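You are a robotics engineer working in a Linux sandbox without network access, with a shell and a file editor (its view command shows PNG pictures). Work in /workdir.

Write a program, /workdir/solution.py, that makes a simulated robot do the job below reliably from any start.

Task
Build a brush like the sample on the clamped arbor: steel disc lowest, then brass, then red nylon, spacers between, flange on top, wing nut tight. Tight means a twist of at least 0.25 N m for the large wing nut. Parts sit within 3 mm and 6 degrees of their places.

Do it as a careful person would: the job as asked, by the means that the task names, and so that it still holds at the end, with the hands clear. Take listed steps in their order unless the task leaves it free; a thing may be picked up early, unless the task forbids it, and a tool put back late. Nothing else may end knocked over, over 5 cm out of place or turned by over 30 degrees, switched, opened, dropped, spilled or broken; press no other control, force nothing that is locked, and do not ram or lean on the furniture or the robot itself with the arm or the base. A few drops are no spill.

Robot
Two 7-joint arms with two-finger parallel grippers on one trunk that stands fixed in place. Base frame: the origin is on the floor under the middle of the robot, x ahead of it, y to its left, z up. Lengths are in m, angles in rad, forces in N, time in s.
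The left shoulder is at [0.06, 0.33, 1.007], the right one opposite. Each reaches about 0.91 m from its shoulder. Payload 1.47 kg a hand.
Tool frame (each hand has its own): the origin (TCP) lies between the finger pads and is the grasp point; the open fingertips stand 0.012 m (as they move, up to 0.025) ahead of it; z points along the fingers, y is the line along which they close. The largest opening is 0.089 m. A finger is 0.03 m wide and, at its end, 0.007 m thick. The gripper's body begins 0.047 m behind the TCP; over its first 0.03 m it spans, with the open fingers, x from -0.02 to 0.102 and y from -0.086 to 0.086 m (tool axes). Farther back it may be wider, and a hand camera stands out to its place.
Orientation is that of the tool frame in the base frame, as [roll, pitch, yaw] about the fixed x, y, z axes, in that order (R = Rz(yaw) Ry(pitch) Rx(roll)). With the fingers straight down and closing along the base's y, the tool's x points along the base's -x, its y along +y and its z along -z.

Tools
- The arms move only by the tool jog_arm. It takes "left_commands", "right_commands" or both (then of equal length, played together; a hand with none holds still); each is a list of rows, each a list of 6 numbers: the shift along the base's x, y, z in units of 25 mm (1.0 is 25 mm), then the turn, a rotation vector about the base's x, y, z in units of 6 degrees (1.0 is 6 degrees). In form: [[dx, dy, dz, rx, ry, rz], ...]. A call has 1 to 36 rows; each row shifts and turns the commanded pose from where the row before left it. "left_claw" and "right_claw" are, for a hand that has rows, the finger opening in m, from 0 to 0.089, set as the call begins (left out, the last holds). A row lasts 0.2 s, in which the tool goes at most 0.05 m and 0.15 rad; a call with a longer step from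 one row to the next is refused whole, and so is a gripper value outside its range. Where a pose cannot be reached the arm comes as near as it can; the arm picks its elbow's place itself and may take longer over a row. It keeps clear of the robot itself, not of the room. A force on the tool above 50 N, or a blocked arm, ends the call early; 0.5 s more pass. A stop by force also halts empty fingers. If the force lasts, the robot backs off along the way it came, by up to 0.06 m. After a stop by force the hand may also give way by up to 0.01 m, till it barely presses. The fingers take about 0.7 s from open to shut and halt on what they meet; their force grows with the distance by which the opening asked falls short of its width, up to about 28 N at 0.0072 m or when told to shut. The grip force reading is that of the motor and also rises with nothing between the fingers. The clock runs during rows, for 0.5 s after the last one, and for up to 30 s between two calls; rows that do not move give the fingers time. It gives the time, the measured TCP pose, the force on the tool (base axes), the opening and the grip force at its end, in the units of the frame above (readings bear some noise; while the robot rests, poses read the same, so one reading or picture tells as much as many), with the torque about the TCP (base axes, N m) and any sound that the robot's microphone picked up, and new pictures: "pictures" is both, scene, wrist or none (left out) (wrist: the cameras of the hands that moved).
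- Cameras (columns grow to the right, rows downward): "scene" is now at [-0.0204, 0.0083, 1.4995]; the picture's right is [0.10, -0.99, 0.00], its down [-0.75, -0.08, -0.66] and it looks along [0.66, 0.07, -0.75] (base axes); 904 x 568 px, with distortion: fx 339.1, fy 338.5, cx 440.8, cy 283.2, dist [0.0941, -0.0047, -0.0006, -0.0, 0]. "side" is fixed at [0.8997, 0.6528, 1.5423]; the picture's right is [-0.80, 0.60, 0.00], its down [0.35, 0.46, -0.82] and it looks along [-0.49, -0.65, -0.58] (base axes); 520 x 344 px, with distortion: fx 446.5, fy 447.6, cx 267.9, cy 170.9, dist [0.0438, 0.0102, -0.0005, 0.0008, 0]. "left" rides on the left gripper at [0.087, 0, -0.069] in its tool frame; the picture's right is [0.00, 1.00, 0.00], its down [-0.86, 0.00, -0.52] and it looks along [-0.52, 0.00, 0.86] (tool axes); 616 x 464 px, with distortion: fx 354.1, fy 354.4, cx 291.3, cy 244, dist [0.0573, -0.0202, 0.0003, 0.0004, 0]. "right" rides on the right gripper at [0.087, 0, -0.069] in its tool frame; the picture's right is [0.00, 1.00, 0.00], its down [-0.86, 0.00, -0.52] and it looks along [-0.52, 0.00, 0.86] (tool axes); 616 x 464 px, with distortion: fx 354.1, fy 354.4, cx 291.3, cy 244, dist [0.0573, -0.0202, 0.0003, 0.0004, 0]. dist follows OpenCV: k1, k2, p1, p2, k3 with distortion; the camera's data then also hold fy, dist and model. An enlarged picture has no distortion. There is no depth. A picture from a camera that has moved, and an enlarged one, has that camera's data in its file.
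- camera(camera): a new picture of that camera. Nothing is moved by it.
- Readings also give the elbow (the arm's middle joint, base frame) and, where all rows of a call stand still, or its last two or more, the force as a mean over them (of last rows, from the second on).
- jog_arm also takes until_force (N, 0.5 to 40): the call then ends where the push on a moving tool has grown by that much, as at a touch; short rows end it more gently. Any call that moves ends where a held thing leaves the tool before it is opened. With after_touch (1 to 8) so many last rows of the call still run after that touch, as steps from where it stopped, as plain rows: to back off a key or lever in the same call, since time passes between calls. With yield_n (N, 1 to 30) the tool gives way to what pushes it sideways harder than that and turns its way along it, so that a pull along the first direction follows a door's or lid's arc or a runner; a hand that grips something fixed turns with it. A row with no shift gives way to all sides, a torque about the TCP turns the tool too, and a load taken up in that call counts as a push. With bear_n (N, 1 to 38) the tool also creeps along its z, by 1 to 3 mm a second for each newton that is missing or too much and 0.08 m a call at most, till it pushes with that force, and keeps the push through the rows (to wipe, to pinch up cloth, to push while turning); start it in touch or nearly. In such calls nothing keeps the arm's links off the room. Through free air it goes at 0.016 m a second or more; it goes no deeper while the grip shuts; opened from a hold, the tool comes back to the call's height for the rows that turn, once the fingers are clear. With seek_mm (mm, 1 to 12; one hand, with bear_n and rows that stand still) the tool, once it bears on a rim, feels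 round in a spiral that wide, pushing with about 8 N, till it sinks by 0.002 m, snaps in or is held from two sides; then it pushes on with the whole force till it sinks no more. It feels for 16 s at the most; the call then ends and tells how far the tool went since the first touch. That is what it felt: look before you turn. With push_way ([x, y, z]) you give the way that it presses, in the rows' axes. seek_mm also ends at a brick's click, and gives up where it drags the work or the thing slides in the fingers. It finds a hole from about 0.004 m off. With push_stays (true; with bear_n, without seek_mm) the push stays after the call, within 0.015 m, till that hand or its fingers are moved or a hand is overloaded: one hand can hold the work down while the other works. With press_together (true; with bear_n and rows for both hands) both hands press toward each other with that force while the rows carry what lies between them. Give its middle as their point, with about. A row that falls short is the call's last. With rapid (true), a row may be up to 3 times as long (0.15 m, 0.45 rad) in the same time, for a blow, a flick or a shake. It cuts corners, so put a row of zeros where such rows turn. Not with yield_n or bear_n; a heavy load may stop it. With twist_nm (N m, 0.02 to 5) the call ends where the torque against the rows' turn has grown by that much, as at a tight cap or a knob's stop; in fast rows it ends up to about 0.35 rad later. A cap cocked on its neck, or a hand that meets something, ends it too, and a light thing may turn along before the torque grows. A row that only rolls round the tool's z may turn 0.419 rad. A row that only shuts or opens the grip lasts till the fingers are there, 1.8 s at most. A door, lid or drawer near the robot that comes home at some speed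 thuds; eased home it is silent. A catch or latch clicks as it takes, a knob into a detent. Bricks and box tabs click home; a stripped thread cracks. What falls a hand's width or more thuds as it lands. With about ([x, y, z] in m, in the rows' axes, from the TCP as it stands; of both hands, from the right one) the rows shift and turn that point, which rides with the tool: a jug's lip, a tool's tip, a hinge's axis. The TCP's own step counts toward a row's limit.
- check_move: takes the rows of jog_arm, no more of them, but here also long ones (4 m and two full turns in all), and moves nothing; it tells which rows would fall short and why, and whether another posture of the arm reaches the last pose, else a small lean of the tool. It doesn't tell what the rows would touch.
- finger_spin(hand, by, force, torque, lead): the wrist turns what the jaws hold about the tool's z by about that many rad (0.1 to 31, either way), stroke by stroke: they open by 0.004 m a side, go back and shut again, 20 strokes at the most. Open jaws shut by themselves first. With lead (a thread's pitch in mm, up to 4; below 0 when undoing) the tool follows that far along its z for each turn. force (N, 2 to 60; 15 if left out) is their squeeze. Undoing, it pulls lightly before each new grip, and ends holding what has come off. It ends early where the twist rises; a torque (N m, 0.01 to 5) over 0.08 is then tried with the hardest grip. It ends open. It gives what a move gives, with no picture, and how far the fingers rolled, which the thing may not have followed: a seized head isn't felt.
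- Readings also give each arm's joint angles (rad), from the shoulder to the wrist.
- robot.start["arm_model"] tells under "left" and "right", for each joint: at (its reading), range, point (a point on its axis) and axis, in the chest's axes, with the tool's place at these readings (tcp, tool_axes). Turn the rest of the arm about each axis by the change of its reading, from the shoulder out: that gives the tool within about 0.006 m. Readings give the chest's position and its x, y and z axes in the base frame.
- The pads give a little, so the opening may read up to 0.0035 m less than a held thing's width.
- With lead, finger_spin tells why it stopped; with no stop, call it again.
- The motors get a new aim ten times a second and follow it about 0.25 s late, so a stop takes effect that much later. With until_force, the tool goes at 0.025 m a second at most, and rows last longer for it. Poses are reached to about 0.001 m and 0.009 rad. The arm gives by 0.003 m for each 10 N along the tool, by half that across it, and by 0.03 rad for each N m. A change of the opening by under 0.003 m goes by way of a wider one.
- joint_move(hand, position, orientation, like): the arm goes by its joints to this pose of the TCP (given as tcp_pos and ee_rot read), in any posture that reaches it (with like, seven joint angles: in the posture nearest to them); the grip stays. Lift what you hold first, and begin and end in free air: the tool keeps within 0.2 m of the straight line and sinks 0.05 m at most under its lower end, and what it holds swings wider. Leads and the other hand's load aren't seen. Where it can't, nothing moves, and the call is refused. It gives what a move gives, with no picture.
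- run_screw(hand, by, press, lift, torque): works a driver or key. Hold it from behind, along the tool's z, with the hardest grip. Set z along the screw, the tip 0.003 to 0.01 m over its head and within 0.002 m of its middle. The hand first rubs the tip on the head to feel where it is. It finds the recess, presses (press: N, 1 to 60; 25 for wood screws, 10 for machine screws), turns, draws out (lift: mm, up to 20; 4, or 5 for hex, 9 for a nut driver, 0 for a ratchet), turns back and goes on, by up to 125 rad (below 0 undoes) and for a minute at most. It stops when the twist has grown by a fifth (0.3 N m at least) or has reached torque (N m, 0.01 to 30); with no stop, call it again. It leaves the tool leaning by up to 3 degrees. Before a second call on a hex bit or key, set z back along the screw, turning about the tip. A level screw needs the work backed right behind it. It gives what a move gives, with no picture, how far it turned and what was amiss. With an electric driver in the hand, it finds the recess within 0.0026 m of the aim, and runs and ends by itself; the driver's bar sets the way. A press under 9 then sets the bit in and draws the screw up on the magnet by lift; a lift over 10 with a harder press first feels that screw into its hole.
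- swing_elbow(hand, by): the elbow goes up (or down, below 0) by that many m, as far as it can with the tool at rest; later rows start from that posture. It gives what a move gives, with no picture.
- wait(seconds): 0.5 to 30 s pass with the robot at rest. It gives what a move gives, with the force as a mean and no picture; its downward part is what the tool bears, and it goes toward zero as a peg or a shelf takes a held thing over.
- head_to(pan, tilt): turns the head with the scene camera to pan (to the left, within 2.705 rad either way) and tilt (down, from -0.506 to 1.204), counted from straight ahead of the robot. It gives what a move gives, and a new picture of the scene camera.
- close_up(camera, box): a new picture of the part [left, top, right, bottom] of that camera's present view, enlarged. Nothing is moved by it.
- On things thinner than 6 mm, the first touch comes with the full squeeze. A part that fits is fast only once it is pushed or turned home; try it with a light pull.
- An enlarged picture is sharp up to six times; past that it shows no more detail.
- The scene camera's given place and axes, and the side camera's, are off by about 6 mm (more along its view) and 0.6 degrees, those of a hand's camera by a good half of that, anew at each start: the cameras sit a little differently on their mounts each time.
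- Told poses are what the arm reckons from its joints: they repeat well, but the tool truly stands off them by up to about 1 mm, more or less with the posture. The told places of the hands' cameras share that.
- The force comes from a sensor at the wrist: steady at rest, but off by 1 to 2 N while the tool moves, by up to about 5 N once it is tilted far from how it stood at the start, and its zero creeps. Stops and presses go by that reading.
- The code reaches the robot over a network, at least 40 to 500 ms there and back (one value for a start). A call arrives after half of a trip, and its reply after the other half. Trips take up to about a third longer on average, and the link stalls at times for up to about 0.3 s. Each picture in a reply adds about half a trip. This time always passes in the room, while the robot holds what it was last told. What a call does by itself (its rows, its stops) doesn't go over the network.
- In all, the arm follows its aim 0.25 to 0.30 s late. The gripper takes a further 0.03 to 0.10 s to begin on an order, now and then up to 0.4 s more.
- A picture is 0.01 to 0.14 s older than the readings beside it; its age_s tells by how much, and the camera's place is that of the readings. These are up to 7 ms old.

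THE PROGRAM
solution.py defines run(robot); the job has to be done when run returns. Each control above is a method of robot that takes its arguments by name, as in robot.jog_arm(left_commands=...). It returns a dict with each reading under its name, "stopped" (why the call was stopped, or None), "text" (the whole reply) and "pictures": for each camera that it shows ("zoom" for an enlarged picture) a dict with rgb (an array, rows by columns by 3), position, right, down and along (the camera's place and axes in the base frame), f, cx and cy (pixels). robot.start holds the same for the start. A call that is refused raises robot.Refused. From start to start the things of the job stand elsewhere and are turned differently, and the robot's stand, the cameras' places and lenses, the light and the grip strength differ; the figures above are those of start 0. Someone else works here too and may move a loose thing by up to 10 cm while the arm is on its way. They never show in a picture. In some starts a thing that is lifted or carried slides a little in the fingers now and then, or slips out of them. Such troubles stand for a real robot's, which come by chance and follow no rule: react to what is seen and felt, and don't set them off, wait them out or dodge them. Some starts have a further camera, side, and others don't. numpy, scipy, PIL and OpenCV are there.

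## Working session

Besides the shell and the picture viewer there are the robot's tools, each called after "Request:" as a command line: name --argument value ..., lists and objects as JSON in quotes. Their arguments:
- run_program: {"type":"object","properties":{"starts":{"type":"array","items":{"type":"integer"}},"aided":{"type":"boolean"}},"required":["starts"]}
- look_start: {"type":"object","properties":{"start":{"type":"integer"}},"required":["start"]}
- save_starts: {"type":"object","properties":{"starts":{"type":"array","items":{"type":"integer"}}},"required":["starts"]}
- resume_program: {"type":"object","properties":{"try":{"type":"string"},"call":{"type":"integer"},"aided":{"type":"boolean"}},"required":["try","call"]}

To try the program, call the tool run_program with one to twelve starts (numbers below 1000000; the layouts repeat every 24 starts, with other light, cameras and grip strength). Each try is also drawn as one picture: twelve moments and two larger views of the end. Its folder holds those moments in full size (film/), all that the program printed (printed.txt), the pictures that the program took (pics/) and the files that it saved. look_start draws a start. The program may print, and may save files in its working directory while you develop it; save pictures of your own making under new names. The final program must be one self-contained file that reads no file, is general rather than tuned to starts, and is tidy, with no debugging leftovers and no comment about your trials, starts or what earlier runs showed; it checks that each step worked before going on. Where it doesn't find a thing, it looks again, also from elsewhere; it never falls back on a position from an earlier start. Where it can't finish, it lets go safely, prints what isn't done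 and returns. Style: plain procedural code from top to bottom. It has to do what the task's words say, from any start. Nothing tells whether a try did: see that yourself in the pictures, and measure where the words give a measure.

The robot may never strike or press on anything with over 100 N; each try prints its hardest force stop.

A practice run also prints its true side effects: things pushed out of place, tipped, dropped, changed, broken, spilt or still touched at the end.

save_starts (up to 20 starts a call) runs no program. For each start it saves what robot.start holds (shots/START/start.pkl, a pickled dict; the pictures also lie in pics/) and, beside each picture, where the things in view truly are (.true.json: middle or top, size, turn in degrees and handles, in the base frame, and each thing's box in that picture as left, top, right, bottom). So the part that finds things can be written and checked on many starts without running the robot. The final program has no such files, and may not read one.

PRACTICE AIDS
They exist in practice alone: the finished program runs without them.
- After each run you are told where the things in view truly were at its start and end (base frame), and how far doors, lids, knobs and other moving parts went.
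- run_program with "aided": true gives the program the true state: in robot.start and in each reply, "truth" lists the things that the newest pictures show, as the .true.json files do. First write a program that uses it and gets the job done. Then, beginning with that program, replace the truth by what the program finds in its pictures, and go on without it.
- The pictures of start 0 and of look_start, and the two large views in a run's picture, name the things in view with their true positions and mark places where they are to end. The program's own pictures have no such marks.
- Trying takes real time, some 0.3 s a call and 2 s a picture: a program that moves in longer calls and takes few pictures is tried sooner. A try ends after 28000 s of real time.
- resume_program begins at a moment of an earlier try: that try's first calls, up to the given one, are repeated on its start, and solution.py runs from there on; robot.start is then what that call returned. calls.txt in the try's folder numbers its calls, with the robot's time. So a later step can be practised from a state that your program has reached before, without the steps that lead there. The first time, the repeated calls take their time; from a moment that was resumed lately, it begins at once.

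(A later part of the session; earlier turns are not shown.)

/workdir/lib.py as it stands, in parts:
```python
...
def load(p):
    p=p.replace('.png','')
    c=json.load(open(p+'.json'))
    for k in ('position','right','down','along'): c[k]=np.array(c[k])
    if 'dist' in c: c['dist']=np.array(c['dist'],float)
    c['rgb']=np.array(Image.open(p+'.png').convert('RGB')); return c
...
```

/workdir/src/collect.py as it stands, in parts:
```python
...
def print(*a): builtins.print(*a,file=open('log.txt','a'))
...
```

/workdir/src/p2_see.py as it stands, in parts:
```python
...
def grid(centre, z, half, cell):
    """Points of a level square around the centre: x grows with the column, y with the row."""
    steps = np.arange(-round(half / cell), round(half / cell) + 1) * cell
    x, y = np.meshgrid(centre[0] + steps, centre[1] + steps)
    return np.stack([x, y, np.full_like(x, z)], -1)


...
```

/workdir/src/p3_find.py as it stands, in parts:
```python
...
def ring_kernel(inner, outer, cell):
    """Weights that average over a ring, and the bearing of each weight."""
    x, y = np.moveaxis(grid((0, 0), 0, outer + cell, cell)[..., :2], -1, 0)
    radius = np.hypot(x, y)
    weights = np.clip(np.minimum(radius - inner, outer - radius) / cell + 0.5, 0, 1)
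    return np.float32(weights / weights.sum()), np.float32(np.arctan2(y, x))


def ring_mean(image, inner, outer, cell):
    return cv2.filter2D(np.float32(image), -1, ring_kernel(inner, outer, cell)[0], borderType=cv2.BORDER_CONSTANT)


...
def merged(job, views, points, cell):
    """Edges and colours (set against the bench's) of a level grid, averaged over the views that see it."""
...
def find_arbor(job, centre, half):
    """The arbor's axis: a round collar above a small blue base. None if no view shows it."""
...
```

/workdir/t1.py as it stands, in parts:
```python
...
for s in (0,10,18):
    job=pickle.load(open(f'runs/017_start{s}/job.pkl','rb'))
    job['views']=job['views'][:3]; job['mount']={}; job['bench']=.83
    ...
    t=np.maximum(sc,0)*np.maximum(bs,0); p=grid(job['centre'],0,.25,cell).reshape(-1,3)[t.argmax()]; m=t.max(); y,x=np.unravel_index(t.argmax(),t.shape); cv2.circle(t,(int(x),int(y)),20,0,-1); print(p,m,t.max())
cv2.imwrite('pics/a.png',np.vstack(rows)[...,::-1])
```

Request:
run_program --starts '[120,121,123,127,130,132,134,136,138,139,141,142]' --aided true

```text
start 120: the program ran to its end; ended at 38 s after 20 calls; force stops 0; side effects: none; picture: runs/018_start120/film.png
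truly, at the start (base frame, m): steel brush disc middle [0.479, -0.029, 0.855], turned -123.0 degrees; arbor spacer middle [0.475, -0.191, 0.854], turned -98.0 degrees; brass brush disc middle [0.593, 0.186, 0.855], turned -115.0 degrees; arbor spacer middle [0.469, 0.062, 0.854], turned -167.0 degrees; nylon brush disc middle [0.626, 0.055, 0.855], turned -12.0 degrees; clamping flange middle [0.578, -0.128, 0.854], turned -118.0 degrees; large wing nut middle [0.447, -0.138, 0.861], turned -74.0 degrees; mounted brush sample middle [0.558, -0.319, 0.915], turned -76.0 degrees
truly, at the end (base frame, m): steel brush disc middle [0.479, -0.029, 0.855], turned -123.0 degrees; arbor spacer middle [0.475, -0.191, 0.854], turned -98.0 degrees; brass brush disc middle [0.593, 0.186, 0.855], turned -115.0 degrees; arbor spacer middle [0.469, 0.062, 0.854], turned -167.0 degrees; nylon brush disc middle [0.626, 0.055, 0.855], turned -12.0 degrees; clamping flange middle [0.578, -0.128, 0.854], turned -118.0 degrees; large wing nut middle [0.447, -0.138, 0.861], turned -74.0 degrees; safety goggles middle [0.73, -0.17, 0.887], turned -90.0 degrees; wire wheel switch middle [0.817, -0.088, 0.885], turned to -0.0 degrees (shut 0.0, open 35.0); steel bar middle [0.69, 0.13, 0.856], turned -90.0 degrees; mounted brush sample middle [0.558, -0.319, 0.915], turned -76.0 degrees; steel bar middle [0.74, 0.13, 0.856], turned -87.0 degrees; wire wheel middle [0.9, 0.001, 0.98], turned to 0.0 degrees (shut 0.0, open 360.0)
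truly, parts that move: wire wheel switch turns from 0 (shut) to 35 (open) degrees: -0 at the start, -0 to -0 on the way, -0 at the end; wire wheel turns from 0 (shut) to 360 (open) degrees: 0 at the start, 0 to 0 on the way, 0 at the end

start 121: the program ran to its end; ended at 42 s after 20 calls; force stops 0; side effects: none; picture: runs/018_start121/film.png
truly, at the start (base frame, m): steel brush disc middle [0.569, 0.124, 0.855], turned -81.0 degrees; arbor spacer middle [0.638, -0.165, 0.854], turned -106.0 degrees; brass brush disc middle [0.614, 0.234, 0.855], turned -93.0 degrees; arbor spacer middle [0.673, 0.057, 0.854], turned -99.0 degrees; nylon brush disc middle [0.673, 0.136, 0.855], turned -110.0 degrees; clamping flange middle [0.647, -0.115, 0.854], turned -76.0 degrees; large wing nut middle [0.568, -0.057, 0.861], turned -83.0 degrees
truly, at the end (base frame, m): steel brush disc middle [0.569, 0.124, 0.855], turned -81.0 degrees; arbor spacer middle [0.638, -0.165, 0.854], turned -106.0 degrees; brass brush disc middle [0.614, 0.234, 0.855], turned -93.0 degrees; arbor spacer middle [0.673, 0.057, 0.854], turned -99.0 degrees; nylon brush disc middle [0.673, 0.136, 0.855], turned -110.0 degrees; clamping flange middle [0.647, -0.115, 0.854], turned -76.0 degrees; large wing nut middle [0.568, -0.057, 0.861], turned -83.0 degrees; safety goggles middle [0.78, -0.12, 0.887], turned -90.0 degrees; wire wheel switch middle [0.867, -0.038, 0.885], turned to -0.0 degrees (shut 0.0, open 35.0); steel bar middle [0.74, 0.18, 0.856], turned -90.0 degrees; steel bar middle [0.79, 0.18, 0.856], turned -87.0 degrees; mounted brush sample middle [0.68, -0.276, 0.915], turned -75.0 degrees; wire wheel middle [0.95, 0.052, 0.98], turned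 to 0.0 degrees (shut 0.0, open 360.0); steel parts dish middle [0.95, 0.27, 0.871], turned -90.0 degrees
truly, parts that move: wire wheel switch turns from 0 (shut) to 35 (open) degrees: -0 at the start, -0 to -0 on the way, -0 at the end; wire wheel turns from 0 (shut) to 360 (open) degrees: 0 at the start, 0 to 0 on the way, 0 at the end

start 123: the program ran to its end; ended at 40 s after 20 calls; force stops 0; side effects: none; picture: runs/018_start123/film.png
truly, at the start (base frame, m): steel brush disc middle [0.533, -0.049, 0.855], turned -115.0 degrees; arbor spacer middle [0.517, -0.113, 0.854], turned -100.0 degrees; brass brush disc middle [0.675, 0.096, 0.855], turned -115.0 degrees; arbor spacer middle [0.572, 0.063, 0.854], turned -111.0 degrees; nylon brush disc middle [0.63, -0.033, 0.855], turned -74.0 degrees; clamping flange middle [0.643, -0.232, 0.854], turned -99.0 degrees; large wing nut middle [0.558, -0.261, 0.861], turned -124.0 degrees
truly, at the end (base frame, m): steel brush disc middle [0.533, -0.049, 0.855], turned -115.0 degrees; arbor spacer middle [0.517, -0.113, 0.854], turned -100.0 degrees; brass brush disc middle [0.675, 0.096, 0.855], turned -115.0 degrees; arbor spacer middle [0.572, 0.063, 0.854], turned -111.0 degrees; nylon brush disc middle [0.63, -0.033, 0.855], turned -74.0 degrees; clamping flange middle [0.643, -0.232, 0.854], turned -99.0 degrees; large wing nut middle [0.558, -0.261, 0.861], turned -124.0 degrees; safety goggles middle [0.78, -0.22, 0.887], turned -90.0 degrees; wire wheel switch middle [0.867, -0.138, 0.885], turned to -0.0 degrees (shut 0.0, open 35.0); steel bar middle [0.74, 0.08, 0.856], turned -90.0 degrees; steel bar middle [0.79, 0.08, 0.856], turned -87.0 degrees; mounted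 brush sample middle [0.722, -0.362, 0.915], turned -72.0 degrees; wire wheel middle [0.95, -0.049, 0.98], turned to 0.0 degrees (shut 0.0, open 360.0); washer middle [0.922, 0.147, 0.865], turned 128.0 degrees; nut middle [0.95, 0.133, 0.868], turned 139.0 degrees; nut middle [0.915, 0.178, 0.868], turned -121.0 degrees
truly, parts that move: wire wheel switch turns from 0 (shut) to 35 (open) degrees: -0 at the start, -0 to -0 on the way, -0 at the end; wire wheel turns from 0 (shut) to 360 (open) degrees: 0 at the start, 0 to 0 on the way, 0 at the end

start 127: the program ran to its end; ended at 36 s after 20 calls; force stops 0; side effects: none; picture: runs/018_start127/film.png
truly, at the start (base frame, m): steel brush disc middle [0.536, 0.008, 0.855], turned -79.0 degrees; arbor spacer middle [0.57, -0.179, 0.854], turned -75.0 degrees; brass brush disc middle [0.615, 0.21, 0.855], turned -66.0 degrees; arbor spacer middle [0.566, 0.12, 0.854], turned -108.0 degrees; nylon brush disc middle [0.499, 0.102, 0.855], turned -71.0 degrees; clamping flange middle [0.586, -0.124, 0.854], turned -47.0 degrees; large wing nut middle [0.457, -0.059, 0.861], turned 77.0 degrees
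truly, at the end (base frame, m): steel brush disc middle [0.536, 0.008, 0.855], turned -79.0 degrees; arbor spacer middle [0.57, -0.179, 0.854], turned -75.0 degrees; brass brush disc middle [0.615, 0.21, 0.855], turned -66.0 degrees; arbor spacer middle [0.566, 0.12, 0.854], turned -108.0 degrees; nylon brush disc middle [0.499, 0.102, 0.855], turned -71.0 degrees; clamping flange middle [0.586, -0.124, 0.854], turned -47.0 degrees; large wing nut middle [0.457, -0.059, 0.861], turned 77.0 degrees; safety goggles middle [0.73, -0.12, 0.887], turned -90.0 degrees; wire wheel switch middle [0.817, -0.038, 0.885], turned to -0.0 degrees (shut 0.0, open 35.0); steel bar middle [0.69, 0.18, 0.856], turned -90.0 degrees; mounted brush sample middle [0.651, -0.263, 0.915], turned -91.0 degrees; steel bar middle [0.74, 0.18, 0.856], turned -87.0 degrees; wire wheel middle [0.9, 0.052, 0.98], turned to 0.0 degrees (shut 0.0, open 360.0)
truly, parts that move: wire wheel switch turns from 0 (shut) to 35 (open) degrees: -0 at the start, -0 to -0 on the way, -0 at the end; wire wheel turns from 0 (shut) to 360 (open) degrees: 0 at the start, 0 to 0 on the way, 0 at the end

start 130: the program ran to its end; ended at 42 s after 20 calls; force stops 0; side effects: none; picture: runs/018_start130/film.png
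truly, at the start (base frame, m): steel brush disc middle [0.35, 0.42, 0.855], turned -51.0 degrees; arbor spacer middle [0.522, 0.35, 0.854], turned -46.0 degrees; brass brush disc middle [0.298, 0.606, 0.855], turned 50.0 degrees; arbor spacer middle [0.382, 0.586, 0.854], turned -124.0 degrees; nylon brush disc middle [0.482, 0.529, 0.855], turned -45.0 degrees; clamping flange middle [0.454, 0.367, 0.854], turned -30.0 degrees; large wing nut middle [0.434, 0.277, 0.861], turned 72.0 degrees; mounted brush sample middle [0.579, 0.308, 0.915], turned -45.0 degrees; steel bar middle [0.396, 0.651, 0.856], turned -45.0 degrees; steel bar middle [0.431, 0.686, 0.856], turned -42.0 degrees; safety goggles middle [0.636, 0.467, 0.887], turned -45.0 degrees
truly, at the end (base frame, m): steel brush disc middle [0.35, 0.42, 0.855], turned -51.0 degrees; arbor spacer middle [0.522, 0.35, 0.854], turned -46.0 degrees; brass brush disc middle [0.298, 0.606, 0.855], turned 50.0 degrees; arbor spacer middle [0.382, 0.586, 0.854], turned -124.0 degrees; nylon brush disc middle [0.482, 0.529, 0.855], turned -45.0 degrees; clamping flange middle [0.454, 0.367, 0.854], turned -30.0 degrees; large wing nut middle [0.434, 0.277, 0.861], turned 72.0 degrees; safety goggles middle [0.636, 0.467, 0.887], turned -45.0 degrees; mounted brush sample middle [0.579, 0.308, 0.915], turned -45.0 degrees; wire wheel switch middle [0.64, 0.586, 0.885], turned to -0.0 degrees (shut 0.0, open 35.0); steel bar middle [0.396, 0.651, 0.856], turned -45.0 degrees; steel bar middle [0.431, 0.686, 0.856], turned -42.0 degrees; wire wheel middle [0.635, 0.708, 0.98], turned to 0.0 degrees (shut 0.0, open 360.0); washer middle [0.477, 0.827, 0.865], turned 173.0 degrees; nut middle [0.507, 0.837, 0.868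], turned -176.0 degrees; nut middle [0.45, 0.844, 0.868], turned -76.0 degrees
truly, parts that move: wire wheel switch turns from 0 (shut) to 35 (open) degrees: -0 at the start, -0 to -0 on the way, -0 at the end; wire wheel turns from 0 (shut) to 360 (open) degrees: 0 at the start, 0 to 0 on the way, 0 at the end

start 132: the program ran to its end; ended at 39 s after 20 calls; force stops 0; side effects: none; picture: runs/018_start132/film.png
truly, at the start (base frame, m): steel brush disc middle [0.49, 0.178, 0.855], turned -57.0 degrees; arbor spacer middle [0.536, 0.102, 0.854], turned 133.0 degrees; brass brush disc middle [0.627, 0.316, 0.855], turned -109.0 degrees; arbor spacer middle [0.461, 0.254, 0.854], turned -75.0 degrees; nylon brush disc middle [0.695, 0.134, 0.855], turned -97.0 degrees; clamping flange middle [0.562, 0.029, 0.854], turned -74.0 degrees; large wing nut middle [0.576, -0.113, 0.861], turned -62.0 degrees; mounted brush sample middle [0.689, -0.172, 0.915], turned -88.0 degrees; safety goggles middle [0.73, -0.02, 0.887], turned -90.0 degrees
truly, at the end (base frame, m): steel brush disc middle [0.49, 0.178, 0.855], turned -57.0 degrees; arbor spacer middle [0.536, 0.102, 0.854], turned 133.0 degrees; brass brush disc middle [0.627, 0.316, 0.855], turned -109.0 degrees; arbor spacer middle [0.461, 0.254, 0.854], turned -75.0 degrees; nylon brush disc middle [0.695, 0.134, 0.855], turned -97.0 degrees; clamping flange middle [0.562, 0.029, 0.854], turned -74.0 degrees; large wing nut middle [0.576, -0.113, 0.861], turned -62.0 degrees; safety goggles middle [0.73, -0.02, 0.887], turned -90.0 degrees; wire wheel switch middle [0.817, 0.062, 0.885], turned to -0.0 degrees (shut 0.0, open 35.0); steel bar middle [0.69,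 0.28, 0.856], turned -90.0 degrees; steel bar middle [0.74, 0.28, 0.856], turned -87.0 degrees; mounted brush sample middle [0.689, -0.172, 0.915], turned -88.0 degrees; wire wheel middle [0.9, 0.152, 0.98], turned to 0.0 degrees (shut 0.0, open 360.0); washer middle [0.872, 0.348, 0.865], turned 128.0 degrees; nut middle [0.9, 0.334, 0.868], turned 139.0 degrees; nut middle [0.865, 0.378, 0.868], turned -121.0 degrees
truly, parts that move: wire wheel switch turns from 0 (shut) to 35 (open) degrees: -0 at the start, -0 to -0 on the way, -0 at the end; wire wheel turns from 0 (shut) to 360 (open) degrees: 0 at the start, 0 to 0 on the way, 0 at the end

start 134: the program ran to its end; ended at 39 s after 20 calls; force stops 0; side effects: none; picture: runs/018_start134/film.png
truly, at the start (base frame, m): steel brush disc middle [0.385, 0.18, 0.855], turned -59.0 degrees; arbor spacer middle [0.418, -0.047, 0.854], turned -78.0 degrees; brass brush disc middle [0.512, 0.315, 0.855], turned 11.0 degrees; arbor spacer middle [0.433, 0.299, 0.854], turned -65.0 degrees; nylon brush disc middle [0.473, 0.185, 0.855], turned -80.0 degrees; clamping flange middle [0.364, 0.075, 0.854], turned -59.0 degrees; large wing nut middle [0.483, -0.152, 0.861], turned -1.0 degrees; mounted brush sample middle [0.394, -0.176, 0.915], turned -82.0 degrees; safety goggles middle [0.63, -0.02, 0.887], turned -90.0 degrees; steel bar middle [0.59, 0.28, 0.856], turned -90.0 degrees; steel bar middle [0.64, 0.28, 0.856], turned -87.0 degrees
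truly, at the end (base frame, m): steel brush disc middle [0.385, 0.18, 0.855], turned -59.0 degrees; arbor spacer middle [0.418, -0.047, 0.854], turned -78.0 degrees; brass brush disc middle [0.512, 0.315, 0.855], turned 11.0 degrees; arbor spacer middle [0.433, 0.299, 0.854], turned -65.0 degrees; nylon brush disc middle [0.473, 0.185, 0.855], turned -80.0 degrees; clamping flange middle [0.364, 0.075, 0.854], turned -59.0 degrees; large wing nut middle [0.483, -0.152, 0.861], turned -1.0 degrees; safety goggles middle [0.63, -0.02, 0.887], turned -90.0 degrees; wire wheel switch middle [0.717, 0.062, 0.885], turned to -0.0 degrees (shut 0.0, open 35.0); steel bar middle [0.59, 0.28, 0.856], turned -90.0 degrees; steel bar middle [0.64, 0.28, 0.856], turned -87.0 degrees; mounted brush sample middle [0.394, -0.176, 0.915], turned -82.0 degrees; wire wheel middle [0.8, 0.152, 0.98], turned to 0.0 degrees (shut 0.0, open 360.0); washer middle [0.772, 0.348, 0.865], turned 128.0 degrees; nut middle [0.8, 0.334, 0.868], turned 139.0 degrees; nut middle [0.765, 0.378, 0.868], turned -121.0 degrees
truly, parts that move: wire wheel switch turns from 0 (shut) to 35 (open) degrees: -0 at the start, -0 to -0 on the way, -0 at the end; wire wheel turns from 0 (shut) to 360 (open) degrees: 0 at the start, 0 to 0 on the way, 0 at the end

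start 136: the program ran to its end; ended at 39 s after 20 calls; force stops 0; side effects: none; picture: runs/018_start136/film.png
truly, at the start (base frame, m): steel brush disc middle [0.41, 0.024, 0.855], turned -80.0 degrees; arbor spacer middle [0.465, -0.18, 0.854], turned -105.0 degrees; brass brush disc middle [0.498, 0.14, 0.855], turned -107.0 degrees; arbor spacer middle [0.359, 0.155, 0.854], turned -89.0 degrees; nylon brush disc middle [0.587, -0.036, 0.855], turned -54.0 degrees; clamping flange middle [0.42, -0.087, 0.854], turned -12.0 degrees; large wing nut middle [0.5, -0.288, 0.861], turned -80.0 degrees; mounted brush sample middle [0.425, -0.322, 0.915], turned -96.0 degrees; safety goggles middle [0.63, -0.17, 0.887], turned -90.0 degrees; steel bar middle [0.59, 0.13, 0.856], turned -90.0 degrees
truly, at the end (base frame, m): steel brush disc middle [0.41, 0.024, 0.855], turned -80.0 degrees; arbor spacer middle [0.465, -0.18, 0.854], turned -105.0 degrees; brass brush disc middle [0.498, 0.14, 0.855], turned -107.0 degrees; arbor spacer middle [0.359, 0.155, 0.854], turned -89.0 degrees; nylon brush disc middle [0.587, -0.036, 0.855], turned -54.0 degrees; clamping flange middle [0.42, -0.087, 0.854], turned -12.0 degrees; large wing nut middle [0.5, -0.288, 0.861], turned -80.0 degrees; safety goggles middle [0.63, -0.17, 0.887], turned -90.0 degrees; wire wheel switch middle [0.717, -0.088, 0.885], turned to -0.0 degrees (shut 0.0, open 35.0); steel bar middle [0.59, 0.13, 0.856], turned -90.0 degrees; steel bar middle [0.64, 0.13, 0.856], turned -87.0 degrees; mounted brush sample middle [0.425, -0.322, 0.915], turned -96.0 degrees; wire wheel middle [0.8, 0.002, 0.98], turned to 0.0 degrees (shut 0.0, open 360.0); washer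 middle [0.772, 0.197, 0.865], turned 128.0 degrees; nut middle [0.8, 0.183, 0.868], turned 139.0 degrees; nut middle [0.765, 0.228, 0.868], turned -121.0 degrees
truly, parts that move: wire wheel switch turns from 0 (shut) to 35 (open) degrees: -0 at the start, -0 to -0 on the way, -0 at the end; wire wheel turns from 0 (shut) to 360 (open) degrees: 0 at the start, 0 to 0 on the way, 0 at the end

start 138: the program ran to its end; ended at 41 s after 20 calls; force stops 0; side effects: none; picture: runs/018_start138/film.png
truly, at the start (base frame, m): steel brush disc middle [0.614, 0.165, 0.855], turned -120.0 degrees; arbor spacer middle [0.564, -0.031, 0.854], turned -86.0 degrees; brass brush disc middle [0.691, 0.314, 0.855], turned -103.0 degrees; arbor spacer middle [0.584, 0.318, 0.854], turned -15.0 degrees; nylon brush disc middle [0.702, 0.194, 0.855], turned 75.0 degrees; clamping flange middle [0.685, -0.039, 0.854], turned -73.0 degrees; large wing nut middle [0.626, 0.049, 0.861], turned -96.0 degrees; mounted brush sample middle [0.695, -0.176, 0.915], turned -100.0 degrees
truly, at the end (base frame, m): steel brush disc middle [0.614, 0.165, 0.855], turned -120.0 degrees; arbor spacer middle [0.564, -0.031, 0.854], turned -86.0 degrees; brass brush disc middle [0.691, 0.314, 0.855], turned -103.0 degrees; arbor spacer middle [0.584, 0.318, 0.854], turned -15.0 degrees; nylon brush disc middle [0.702, 0.194, 0.855], turned 75.0 degrees; clamping flange middle [0.685, -0.039, 0.854], turned -73.0 degrees; large wing nut middle [0.626, 0.049, 0.861], turned -96.0 degrees; safety goggles middle [0.83, -0.02, 0.887], turned -90.0 degrees; wire wheel switch middle [0.917, 0.062, 0.885], turned to -0.0 degrees (shut 0.0, open 35.0); steel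 bar middle [0.79, 0.28, 0.856], turned -90.0 degrees; steel bar middle [0.84, 0.28, 0.856], turned -87.0 degrees; mounted brush sample middle [0.695, -0.176, 0.915], turned -100.0 degrees; wire wheel middle [1.0, 0.151, 0.98], turned to 0.0 degrees (shut 0.0, open 360.0); nut middle [1.0, 0.333, 0.868], turned 139.0 degrees; bolt middle [0.998, 0.372, 0.873], turned 90.0 degrees; steel parts dish middle [1.0, 0.37, 0.871], turned -90.0 degrees
truly, parts that move: wire wheel switch turns from 0 (shut) to 35 (open) degrees: -0 at the start, -0 to -0 on the way, -0 at the end; wire wheel turns from 0 (shut) to 360 (open) degrees: 0 at the start, 0 to 0 on the way, 0 at the end

start 139: the program ran to its end; ended at 37 s after 20 calls; force stops 0; side effects: none; picture: runs/018_start139/film.png
truly, at the start (base frame, m): steel brush disc middle [0.446, 0.134, 0.855], turned -59.0 degrees; arbor spacer middle [0.435, -0.013, 0.854], turned -57.0 degrees; brass brush disc middle [0.5, 0.336, 0.855], turned -85.0 degrees; arbor spacer middle [0.462, 0.228, 0.854], turned 2.0 degrees; nylon brush disc middle [0.547, 0.203, 0.855], turned -108.0 degrees; clamping flange middle [0.647, 0.109, 0.854], turned 170.0 degrees; large wing nut middle [0.48, -0.084, 0.861], turned -65.0 degrees; mounted brush sample middle [0.491, -0.169, 0.915], turned -99.0 degrees; safety goggles middle [0.68, -0.02, 0.887], turned -90.0 degrees
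truly, at the end (base frame, m): steel brush disc middle [0.446, 0.134, 0.855], turned -59.0 degrees; arbor spacer middle [0.435, -0.013, 0.854], turned -57.0 degrees; brass brush disc middle [0.5, 0.336, 0.855], turned -85.0 degrees; arbor spacer middle [0.462, 0.228, 0.854], turned 2.0 degrees; nylon brush disc middle [0.547, 0.203, 0.855], turned -108.0 degrees; clamping flange middle [0.647, 0.109, 0.854], turned 170.0 degrees; large wing nut middle [0.48, -0.084, 0.861], turned -65.0 degrees; safety goggles middle [0.68, -0.02, 0.887], turned -90.0 degrees; wire wheel switch middle [0.767, 0.062, 0.885], turned to -0.0 degrees (shut 0.0, open 35.0); steel bar middle [0.64, 0.28, 0.856], turned -90.0 degrees; steel bar middle [0.69, 0.28, 0.856], turned -87.0 degrees; mounted brush sample middle [0.491, -0.169, 0.915], turned -99.0 degrees; wire wheel middle [0.85, 0.152, 0.98], turned to 0.0 degrees (shut 0.0, open 360.0); washer middle [0.822, 0.348, 0.865], turned 128.0 degrees; nut middle [0.85, 0.334, 0.868], turned 139.0 degrees; nut middle [0.815, 0.378, 0.868], turned -121.0 degrees
truly, parts that move: wire wheel switch turns from 0 (shut) to 35 (open) degrees: -0 at the start, -0 to -0 on the way, -0 at the end; wire wheel turns from 0 (shut) to 360 (open) degrees: 0 at the start, 0 to 0 on the way, 0 at the end

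start 141: the program ran to its end; ended at 39 s after 20 calls; force stops 0; side effects: none; picture: runs/018_start141/film.png
truly, at the start (base frame, m): steel brush disc middle [0.528, -0.006, 0.855], turned -80.0 degrees; arbor spacer middle [0.515, -0.086, 0.854], turned -62.0 degrees; brass brush disc middle [0.613, 0.187, 0.855], turned -95.0 degrees; arbor spacer middle [0.537, 0.219, 0.854], turned -102.0 degrees; nylon brush disc middle [0.526, 0.105, 0.855], turned -55.0 degrees; clamping flange middle [0.601, -0.119, 0.854], turned -171.0 degrees; large wing nut middle [0.447, -0.071, 0.861], turned -61.0 degrees; mounted brush sample middle [0.6, -0.271, 0.915], turned -115.0 degrees
truly, at the end (base frame, m): steel brush disc middle [0.528, -0.006, 0.855], turned -80.0 degrees; arbor spacer middle [0.515, -0.086, 0.854], turned -62.0 degrees; brass brush disc middle [0.613, 0.187, 0.855], turned -95.0 degrees; arbor spacer middle [0.537, 0.219, 0.854], turned -102.0 degrees; nylon brush disc middle [0.526, 0.105, 0.855], turned -55.0 degrees; clamping flange middle [0.601, -0.119, 0.854], turned -171.0 degrees; large wing nut middle [0.447, -0.071, 0.861], turned -61.0 degrees; safety goggles middle [0.73, -0.12, 0.887], turned -90.0 degrees; wire wheel switch middle [0.817, -0.038, 0.885], turned to -0.0 degrees (shut 0.0, open 35.0); steel bar middle [0.69, 0.18, 0.856], turned -90.0 degrees; mounted brush sample middle [0.6, -0.271, 0.915], turned -115.0 degrees; steel bar middle [0.74, 0.18, 0.856], turned -87.0 degrees; wire wheel middle [0.9, 0.051, 0.98], turned to 0.0 degrees (shut 0.0, open 360.0); nut middle [0.865, 0.278, 0.868], turned -121.0 degrees; bolt middle [0.898, 0.272, 0.873], turned 90.0 degrees
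truly, parts that move: wire wheel switch turns from 0 (shut) to 35 (open) degrees: -0 at the start, -0 to -0 on the way, -0 at the end; wire wheel turns from 0 (shut) to 360 (open) degrees: 0 at the start, 0 to 0 on the way, 0 at the end

start 142: the program ran to its end; ended at 38 s after 20 calls; force stops 0; side effects: none; picture: runs/018_start142/film.png
truly, at the start (base frame, m): steel brush disc middle [0.582, -0.098, 0.855], turned -118.0 degrees; arbor spacer middle [0.491, -0.168, 0.854], turned -120.0 degrees; brass brush disc middle [0.662, 0.118, 0.855], turned -105.0 degrees; arbor spacer middle [0.618, 0.055, 0.854], turned -85.0 degrees; nylon brush disc middle [0.601, -0.017, 0.855], turned -83.0 degrees; clamping flange middle [0.624, -0.183, 0.854], turned -86.0 degrees; large wing nut middle [0.554, -0.265, 0.861], turned 18.0 degrees; mounted brush sample middle [0.567, -0.346, 0.915], turned -67.0 degrees
truly, at the end (base frame, m): steel brush disc middle [0.582, -0.098, 0.855], turned -118.0 degrees; arbor spacer middle [0.491, -0.168, 0.854], turned -120.0 degrees; brass brush disc middle [0.662, 0.118, 0.855], turned -105.0 degrees; arbor spacer middle [0.618, 0.055, 0.854], turned -85.0 degrees; nylon brush disc middle [0.601, -0.017, 0.855], turned -83.0 degrees; clamping flange middle [0.624, -0.183, 0.854], turned -86.0 degrees; large wing nut middle [0.554, -0.265, 0.861], turned 18.0 degrees; safety goggles middle [0.78, -0.22, 0.887], turned -90.0 degrees; wire wheel switch middle [0.867, -0.138, 0.885], turned to -0.0 degrees (shut 0.0, open 35.0); steel bar middle [0.74, 0.08, 0.856], turned -90.0 degrees; mounted brush sample middle [0.567, -0.346, 0.915], turned -67.0 degrees; steel bar middle [0.79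, 0.08, 0.856], turned -87.0 degrees; wire wheel middle [0.95, -0.049, 0.98], turned to 0.0 degrees (shut 0.0, open 360.0); washer middle [0.922, 0.147, 0.865], turned 128.0 degrees; nut middle [0.95, 0.133, 0.868], turned 139.0 degrees; nut middle [0.915, 0.178, 0.868], turned -121.0 degrees
truly, parts that move: wire wheel switch turns from 0 (shut) to 35 (open) degrees: -0 at the start, -0 to -0 on the way, -0 at the end; wire wheel turns from 0 (shut) to 360 (open) degrees: 0 at the start, 0 to 0 on the way, 0 at the end
```

```bash
cd /workdir && for d in runs/018_start*; do echo $d $(grep arbor $d/log.txt) $(tr '\n' ' ' < $d/log.txt | sed 's/.*calib/calib/' | tr -s ' '); done
cat > dev.py <<'EOF'
import pickle,sys,time,glob,os
exec(''.join(open(f).read() for f in sorted(glob.glob('/workdir/src/p[0-9]*.py'))))
np.set_printoptions(precision=4,suppress=True,linewidth=200)
def jobs(pat='runs/018_start*'):
    for d in sorted(glob.glob(pat)):
        if os.path.exists(d+'/job.pkl'):
            job=pickle.load(open(d+'/job.pkl','rb')); job['id']=d.split('start')[-1]
            job['robot']=type('R',(),{'start':job.get('start')})
            yield job
KEY={'steel brush disc':'steel','brass brush disc':'brass','nylon brush disc':'nylon','arbor spacer':'spacer','clamping flange':'flange','large wing nut':'nut'}
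def parts(job): return [(KEY[t['name']],np.array(t['centre'][:2]),t['yaw']) for t in job['truth'] if t['name'] in KEY]
def grey(a): return np.repeat(np.uint8(np.clip(a,0,1)*255)[...,None],3,2)
def col(c): return np.uint8(np.clip(np.exp(c)*[100,75,60],0,255))
def save(ims,n,f='pics/a.png'):
    ims=list(ims)
    while len(ims)%n: ims.append(ims[0]*0)
    cv2.imwrite(f,np.vstack([np.hstack(ims[k:k+n]) for k in range(0,len(ims),n)])[...,::-1])
EOF
cat > t2.py <<'EOF'
from dev import *
ims=[];prof={};cols={}
for job in jobs():
    a=find_arbor(job,job['arbor'],.08); print(job['id'],job['arbor'],a)
    cell=.001
    e,c,n=merged(job,job['views'],grid(a,job['bench']+.009,.3,cell)[:,100:-140],cell)
    ims.append(col(c))
    for k,p,y in parts(job):
        for v in job['views']:
            e,c,n=merged(job,[v],grid(p,job['bench']+.009,.04,.0005),.0005)
            if n[30:-30,30:-30].all():
                rs=np.arange(.003,.032,.001); m=80
                prof.setdefault(k,[]).append([(lambda w,an:(e[m-len(w)//2:m+len(w)//2+1,m-len(w)//2:m+len(w)//2+1]*w*np.exp(-2j*an)).real.sum())(*ring_kernel(r-.0007,r+.0007,.0005)) for r in rs])
                r0,r1={'flange':(.008,.015),'spacer':(.007,.0095),'nut':(.0065,.0085)}.get(k,(.015,.023))
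                x=ring_mean(c,r0,r1,.0005)[m,m]; cols.setdefault(k,[]).append([x.mean(),x[1]-x[0],x[2]-x[1]])
np.set_printoptions(precision=2)
print('      ',np.arange(3,32))
for k in prof:
    print(k,len(prof[k]));print('  50',np.int32(np.percentile(prof[k],50,0)*100));print('  10',np.int32(np.percentile(prof[k],10,0)*100)); print('  col',*np.percentile(cols[k],[0,5,50,95,100],0).T)
save(ims,6)
EOF
python3 t2.py | grep -v '^arbor'
```

```text
runs/018_start120 arbor 0.42508942 calib left 2209 3012 [ 1.0600e+00 -3.9000e-01 -7.5000e-01 3.3700e+00 1.8300e+00 -4.3700e+00 8.5012e+02]
runs/018_start121 arbor 0.43055576 calib left 3059 4342 [ 3.1000e-01 1.7900e+00 -4.9100e+00 -4.2100e+00 3.2100e+00 9.7000e-01 8.5047e+02]
runs/018_start123 arbor 0.53093904 calib right 3161 4344 [-1.8000e+00 4.4000e-01 -3.6500e+00 2.5200e+00 -3.6000e+00 2.8000e-01 8.4985e+02]
runs/018_start127 arbor 0.42137 calib left 2970 4538 [-2.1000e+00 3.3000e-01 4.2900e+00 -8.5000e-01 -2.9600e+00 -1.5100e+00 8.5107e+02]
runs/018_start130 arbor 0.40509415 calib left 2588 3848 [ 1.600e-01 -2.060e+00 -3.290e+00 -3.040e+00 2.610e+00 -6.160e+00 8.506e+02]
runs/018_start132 arbor 0.48978403 calib left 3193 4686 [-0.0000e+00 6.0000e-02 -5.4500e+00 -4.4200e+00 1.7600e+00 3.5500e+00 8.5005e+02]
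runs/018_start134 arbor 0.51086503 calib left 3262 4436 [-3.8000e+00 -5.3000e-01 2.2700e+00 -2.0100e+00 2.6800e+00 -1.8600e+00 8.5002e+02]
runs/018_start136 arbor 0.44616318 calib right 2736 4582 [ 4.2000e-01 -4.3900e+00 -3.1300e+00 -1.7000e+00 -1.2800e+00 6.8200e+00 8.4953e+02]
runs/018_start138 arbor 0.41992813 calib left 3153 4562 [-5.200e-01 -1.630e+00 -6.290e+00 3.210e+00 4.930e+00 5.420e+00 8.507e+02]
runs/018_start139 arbor 0.44046313 calib left 3096 4424 [-5.8000e-01 -1.2400e+00 -2.6700e+00 2.0700e+00 4.0600e+00 2.7100e+00 8.5039e+02]
runs/018_start141 arbor 0.5116034 calib left 3039 4722 [-2.2000e+00 -2.9000e-01 5.2000e-01 1.9600e+00 -6.4500e+00 -7.8800e+00 8.5065e+02]
runs/018_start142 arbor 0.55000126 calib right 3485 4738 [-1.2000e+00 4.4000e-01 -3.5400e+00 3.0600e+00 1.8300e+00 1.7400e+00 8.4977e+02]
120 [ 0.5947 -0.0614] [ 0.5939 -0.0596]
121 [ 0.645  -0.0086] [ 0.644  -0.0098]
123 [ 0.646  -0.1112] [ 0.6448 -0.1103]
127 [ 0.5938 -0.0111] [ 0.5958 -0.011 ]
130 [0.4608 0.4458] [0.4631 0.4482]
132 [0.5948 0.0924] [0.5959 0.0905]
134 [0.4922 0.0891] [0.4943 0.0906]
136 [ 0.4964 -0.0558] [ 0.4954 -0.0599]
138 [0.6911 0.0938] [0.6945 0.0901]
139 [0.5452 0.0925] [0.5451 0.091 ]
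141 [ 0.5958 -0.0111] [ 0.5965 -0.0088]
142 [ 0.6454 -0.1106] [ 0.6443 -0.1109]
       [ 3  4  5  6  7  8  9 10 11 12 13 14 15 16 17 18 19 20 21 22 23 24 25 26 27 28 29 30 31]
steel 80
  50 [ 44  74  89  82  58  29   7   2  13  30  32  21   8  -5 -13 -16 -17 -15   0  29  59  62  49  34  23  16  17  17  17]
  10 [ 20  48  57  50  42  22   1   0   5  11   8   8   0 -11 -20 -23 -24 -23 -15  21  26  35  40  27  15  12   9  11  11]
  col [0.27 0.37 0.68 0.89 0.92] [0.18 0.21 0.24 0.28 0.29] [0.13 0.16 0.21 0.26 0.28]
spacer 106
  50 [40 71 83 70 44 26 37 63 82 74 44 23 13 11 10  9  6  4  2  2  1  0  0  0  0  0  0  0  0]
  10 [17 36 51 48 38  8 21 53 57 53 27  6  2  0  0  0  1  0  0  0  0  0 -1 -1 -2 -2 -2 -2 -1]
  col [0.56 0.78 0.97 1.13 1.21] [0.16 0.18 0.22 0.27 0.29] [0.07 0.11 0.17 0.23 0.28]
brass 38
  50 [ 43  68  79  70  51  24   9   9  27  47  63  66  50  28   9  -8 -13 -11   2  17  40  55  60  49  39  30  23  18  15]
  10 [ 16  47  59  53  37  17   0   1  16  41  45  43  37  15  -9 -20 -25 -24 -17   8  23  33  39  42  32  23  17  13  11]
  col [-0.17 -0.09  0.21  0.49  0.6 ] [-0.09 -0.08 -0.01  0.06  0.1 ] [-1.08 -1.02 -0.85 -0.54 -0.39]
nylon 76
  50 [ 36  65  86  75  49  25   6   4  22  50  74  75  46  17  -3 -12 -16 -16 -10   9  32  52  55  49  40  30  25  21  16]
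  10 [ 10  46  59  52  38  15   0   0  11  45  48  44  33   0 -16 -23 -26 -25 -20   0  23  36  40  41  31  25  20  13   8]
  col [-0.39 -0.33  0.01  0.18  0.24] [-0.97 -0.96 -0.76 -0.54 -0.37] [-0.05 -0.02  0.07  0.11  0.13]
flange 80
  50 [30 57 78 70 47 22  3  0  0  0  0 10 37 65 81 63 39 25 20 18 14  9  5  3  1  0  0  0  0]
  10 [ 5 33 46 42 37 13  0  0  0  0  0  1 28 45 45 47 27 16 14  9  6  2  0  0  0 -1 -2 -3 -2]
  col [0.39 0.52 0.73 0.93 1.02] [0.19 0.2  0.23 0.27 0.28] [0.1  0.13 0.18 0.23 0.26]
nut 47
  50 [52 84 86 67 46 52 65 63 38 18  3  3  7  9  7  5  2  1  0  0  0  0  0  1  0  0  0  0  0]
  10 [21 56 62 54 31 32 44 39 27  0 -4 -3 -4  0  0 -2 -5 -5 -4 -4 -6 -5 -6 -4 -3 -3 -4 -2 -2]
  col [0.19 0.21 0.62 0.94 1.05] [0.18 0.18 0.22 0.27 0.27] [0.12 0.16 0.19 0.24 0.25]
```

View /workdir/pics/a.png

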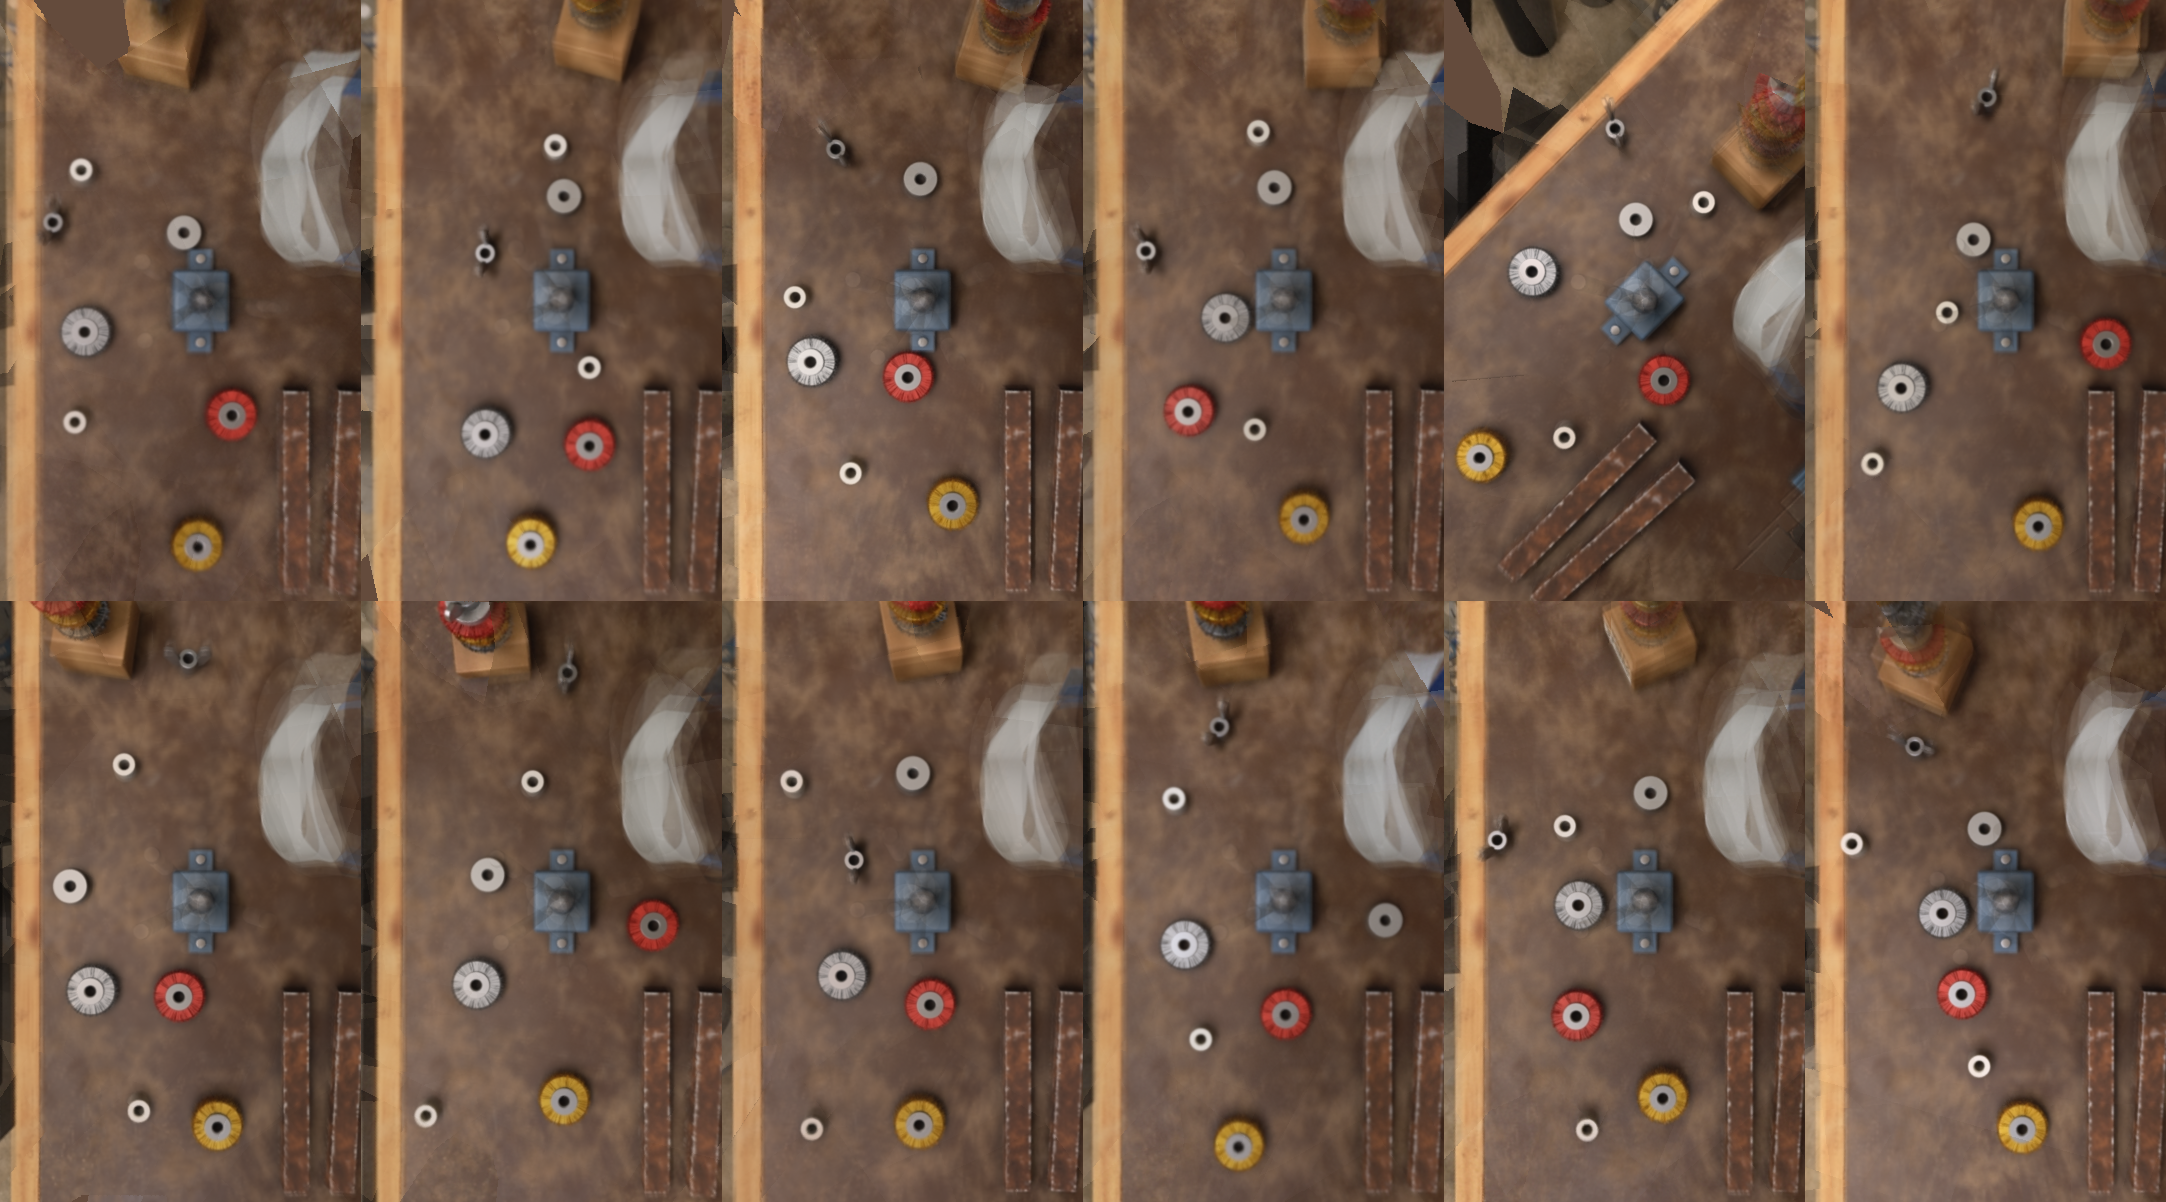

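```bash
cd /workdir && for r in 009 010 011 012; do echo "== $r"; sed -n '/^def wait/,$p' runs/${r}_start0/solution.py | tail -n +3; done; echo; grep -v '^\[' runs/012_start0/printed.txt | cut -c1-210 | tail -32
```

```text
== 009
def truth(n): return [(t['centre'],t['yaw'],t['tilt'],t['foot_top_z']) for t in S['r']['truth'] if n in t['name']]
def run(robot):
    S['robot']=robot; h='right'; S['r']=robot.wait(seconds=.5); show(h)
    z=.9915
    for k in range(16):
        rel(h,(0,0,0),n=1,claw=.062); 
        rel(h,(.595,-.06,z)-pose(h)[0],(0,0,np.pi),n=9,rest=1)
        rel(h,(0,0,0),n=1,claw=.0)
        r=rel(h,(0,0,-.00075),(0,0,-np.pi),n=16,twist_nm=.12); print(truth('wing')); z-=.00075
        if r['stopped']: break
    wait(h)
    for k in range(22):
        r=rel(h,(0,0,0),(0,0,-np.radians(4)),n=2,rest=2); print(truth('wing'))
        if abs(r['right_ft_torque'][2])>1.3: break
    snap(h,'e',[180,200,420,400])
== 010
def truth(n): return [(t['centre'][2],t['yaw'],t['tilt'],t['foot_top_z']) for t in S['r']['truth'] if n in t['name']]
def run(robot):
    S['robot']=robot; h='right'; S['r']=robot.wait(seconds=.5); show(h)
    for by in (3,12,20,6):
        S['r']=robot.finger_spin(hand=h,by=by,force=25,torque=.45,lead=1.5); show(h); print(truth('wing'))
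        print([l for l in S['r']['text'].split("\n") if not l.startswith(("left","right_","right j","chest","head","time"))])
    snap(h,'e',[180,200,420,400])
== 011
def truth(n): return [(t['centre'][2],t['yaw'],t['tilt'],t['foot_top_z']) for t in S['r']['truth'] if n in t['name']]
def fine(h,p,R):
    for k in range(4):
        p0,R0=pose(h)
        if np.linalg.norm(p0-p)<.0005 and (R*R0.inv()).magnitude()<.01: break
        go(h,p,R)
def run(robot):
    S['robot']=robot; h='right'; S['r']=robot.wait(seconds=.5); show(h)
    z=.9915
    for k in range(16):
        rel(h,(0,0,0),n=1,claw=.062); 
        rel(h,(0,0,0),(0,0,np.pi),n=9,rest=1)
        fine(h,np.array([.595,-.0601,z]),down(-130))
        rel(h,(0,0,0),n=1,claw=.0)
        r=rel(h,(0,0,-.00075),(0,0,-np.pi),n=16,twist_nm=.12); print(truth('wing')); z-=.00075
        if r['stopped']: break
    wait(h)
    for k in range(22):
        r=rel(h,(0,0,0),(0,0,-np.radians(3)),n=2,rest=4); print(truth('wing'))
        if abs(r['right_ft_torque'][2])>1.3: break
    snap(h,'e',[180,200,420,400])
== 012
def truth(n): return [(t['centre'][2],t['yaw'],t['tilt']) for t in S['r']['truth'] if n in t['name']]
def run(robot):
    S['robot']=robot; h='right'; S['r']=robot.wait(seconds=.5); show(h)
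    for k in range(16):
        r=rel(h,(0,0,0),(0,0,-np.radians(4)),n=2,rest=4); print(truth('wing'))
        if abs(r['right_ft_torque'][2])>.75: break
    wait(h,2);wait(h,2)
    rel(h,(0,0,0),(0,0,np.radians(8)),n=2,rest=4); print(truth('wing'))
    rel(h,(0,0,0),n=1,claw=.062); print(truth('wing'))
    rel(h,(0,0,.05),n=4); wait(h,5); print(truth('wing'))

 367.0 [0.5948, -0.0599, 0.9838] [-3.14, 0.005, -1.431] F [1.9, -0.4, -0.3] T [0.01, 0.17, 0.25] w 0.0191 28.2 j7 1.63 []
 369.0 [0.5948, -0.0599, 0.9838] [3.14, 0.006, -1.501] F [-0.9, -0.9, 0.7] T [0.17, 0.25, 0.35] w 0.0191 27.9 j7 1.698 []
 370.8 [0.5948, -0.06, 0.9838] [-3.141, 0.005, -1.569] F [-1.6, -0.1, 0.1] T [0.0, -0.12, 0.44] w 0.0191 27.8 j7 1.761 []
 372.7 [0.5948, -0.06, 0.9837] [-3.14, 0.004, -1.634] F [1.5, -0.8, 0.1] T [-0.06, 0.1, 0.37] w 0.0191 27.5 j7 1.824 []
 374.5 [0.5949, -0.06, 0.9837] [3.141, 0.004, -1.703] F [-1.0, -1.0, 0.0] T [0.26, 0.09, 0.46] w 0.0191 28.2 j7 1.888 []
 376.4 [0.5948, -0.06, 0.9837] [-3.14, 0.002, -1.772] F [-0.6, -1.0, 0.3] T [0.16, 0.16, 0.43] w 0.0195 28.3 j7 1.955 []
 378.2 [0.5948, -0.06, 0.9837] [-3.14, 0.002, -1.839] F [-0.2, -0.8, 0.4] T [-0.14, 0.04, 0.48] w 0.0195 27.7 j7 2.018 []
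 380.1 [0.5948, -0.0599, 0.9837] [-3.14, 0.002, -1.913] F [0.1, -0.7, -0.2] T [0.29, 0.02, 0.54] w 0.0195 27.5 j7 2.079 []
 381.9 [0.5948, -0.0599, 0.9836] [-3.138, 0.0, -1.979] F [1.0, 0.7, -0.1] T [-0.03, -0.07, 0.73] w 0.0195 27.7 j7 2.142 []
 383.8 [0.5948, -0.0599, 0.9836] [-3.138, 0.002, -2.047] F [-0.4, -1.3, 0.3] T [0.32, 0.05, 0.57] w 0.0195 27.5 j7 2.204 []
 385.6 [0.5948, -0.0599, 0.9836] [-3.138, 0.001, -2.117] F [0.7, -1.4, 0.3] T [0.38, -0.02, 0.78] w 0.0195 27.6 j7 2.271 []
wait 388.2 [0.5948, -0.06, 0.9836] [-3.138, 0.002, -2.122] F [1.3, 0.4, 0.0] T [-0.38, -0.01, 0.7] w 0.0195 27.8 j7 2.276 []
wait 390.8 [0.5948, -0.06, 0.9836] [-3.138, 0.002, -2.126] F [0.4, 0.0, -0.1] T [-0.31, 0.09, 0.49] w 0.0191 27.6 j7 2.279 []
 392.7 [0.5948, -0.0603, 0.9836] [-3.141, 0.005, -2.002] F [0.3, 0.4, -0.1] T [-0.11, -0.12, 0.07] w 0.0188 27.9 j7 2.162 []
 393.9 [0.5948, -0.0603, 0.9836] [-3.14, 0.005, -2.0] F [0.1, 0.0, -0.1] T [-0.01, 0.02, 0.01] w 0.062 0.0 j7 2.161 []
 395.4 [0.595, -0.0598, 1.0339] [3.138, 0.002, -2.0] F [0.1, -0.3, -0.6] T [0.06, 0.0, 0.01] w 0.062 0.0 j7 2.189 []
wait 401.0 [0.5948, -0.0596, 1.0336] [3.138, 0.002, -2.0] F [0.1, -0.1, -0.1] T [0.01, 0.01, 0.01] w 0.062 0.1 j7 2.189 []
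```

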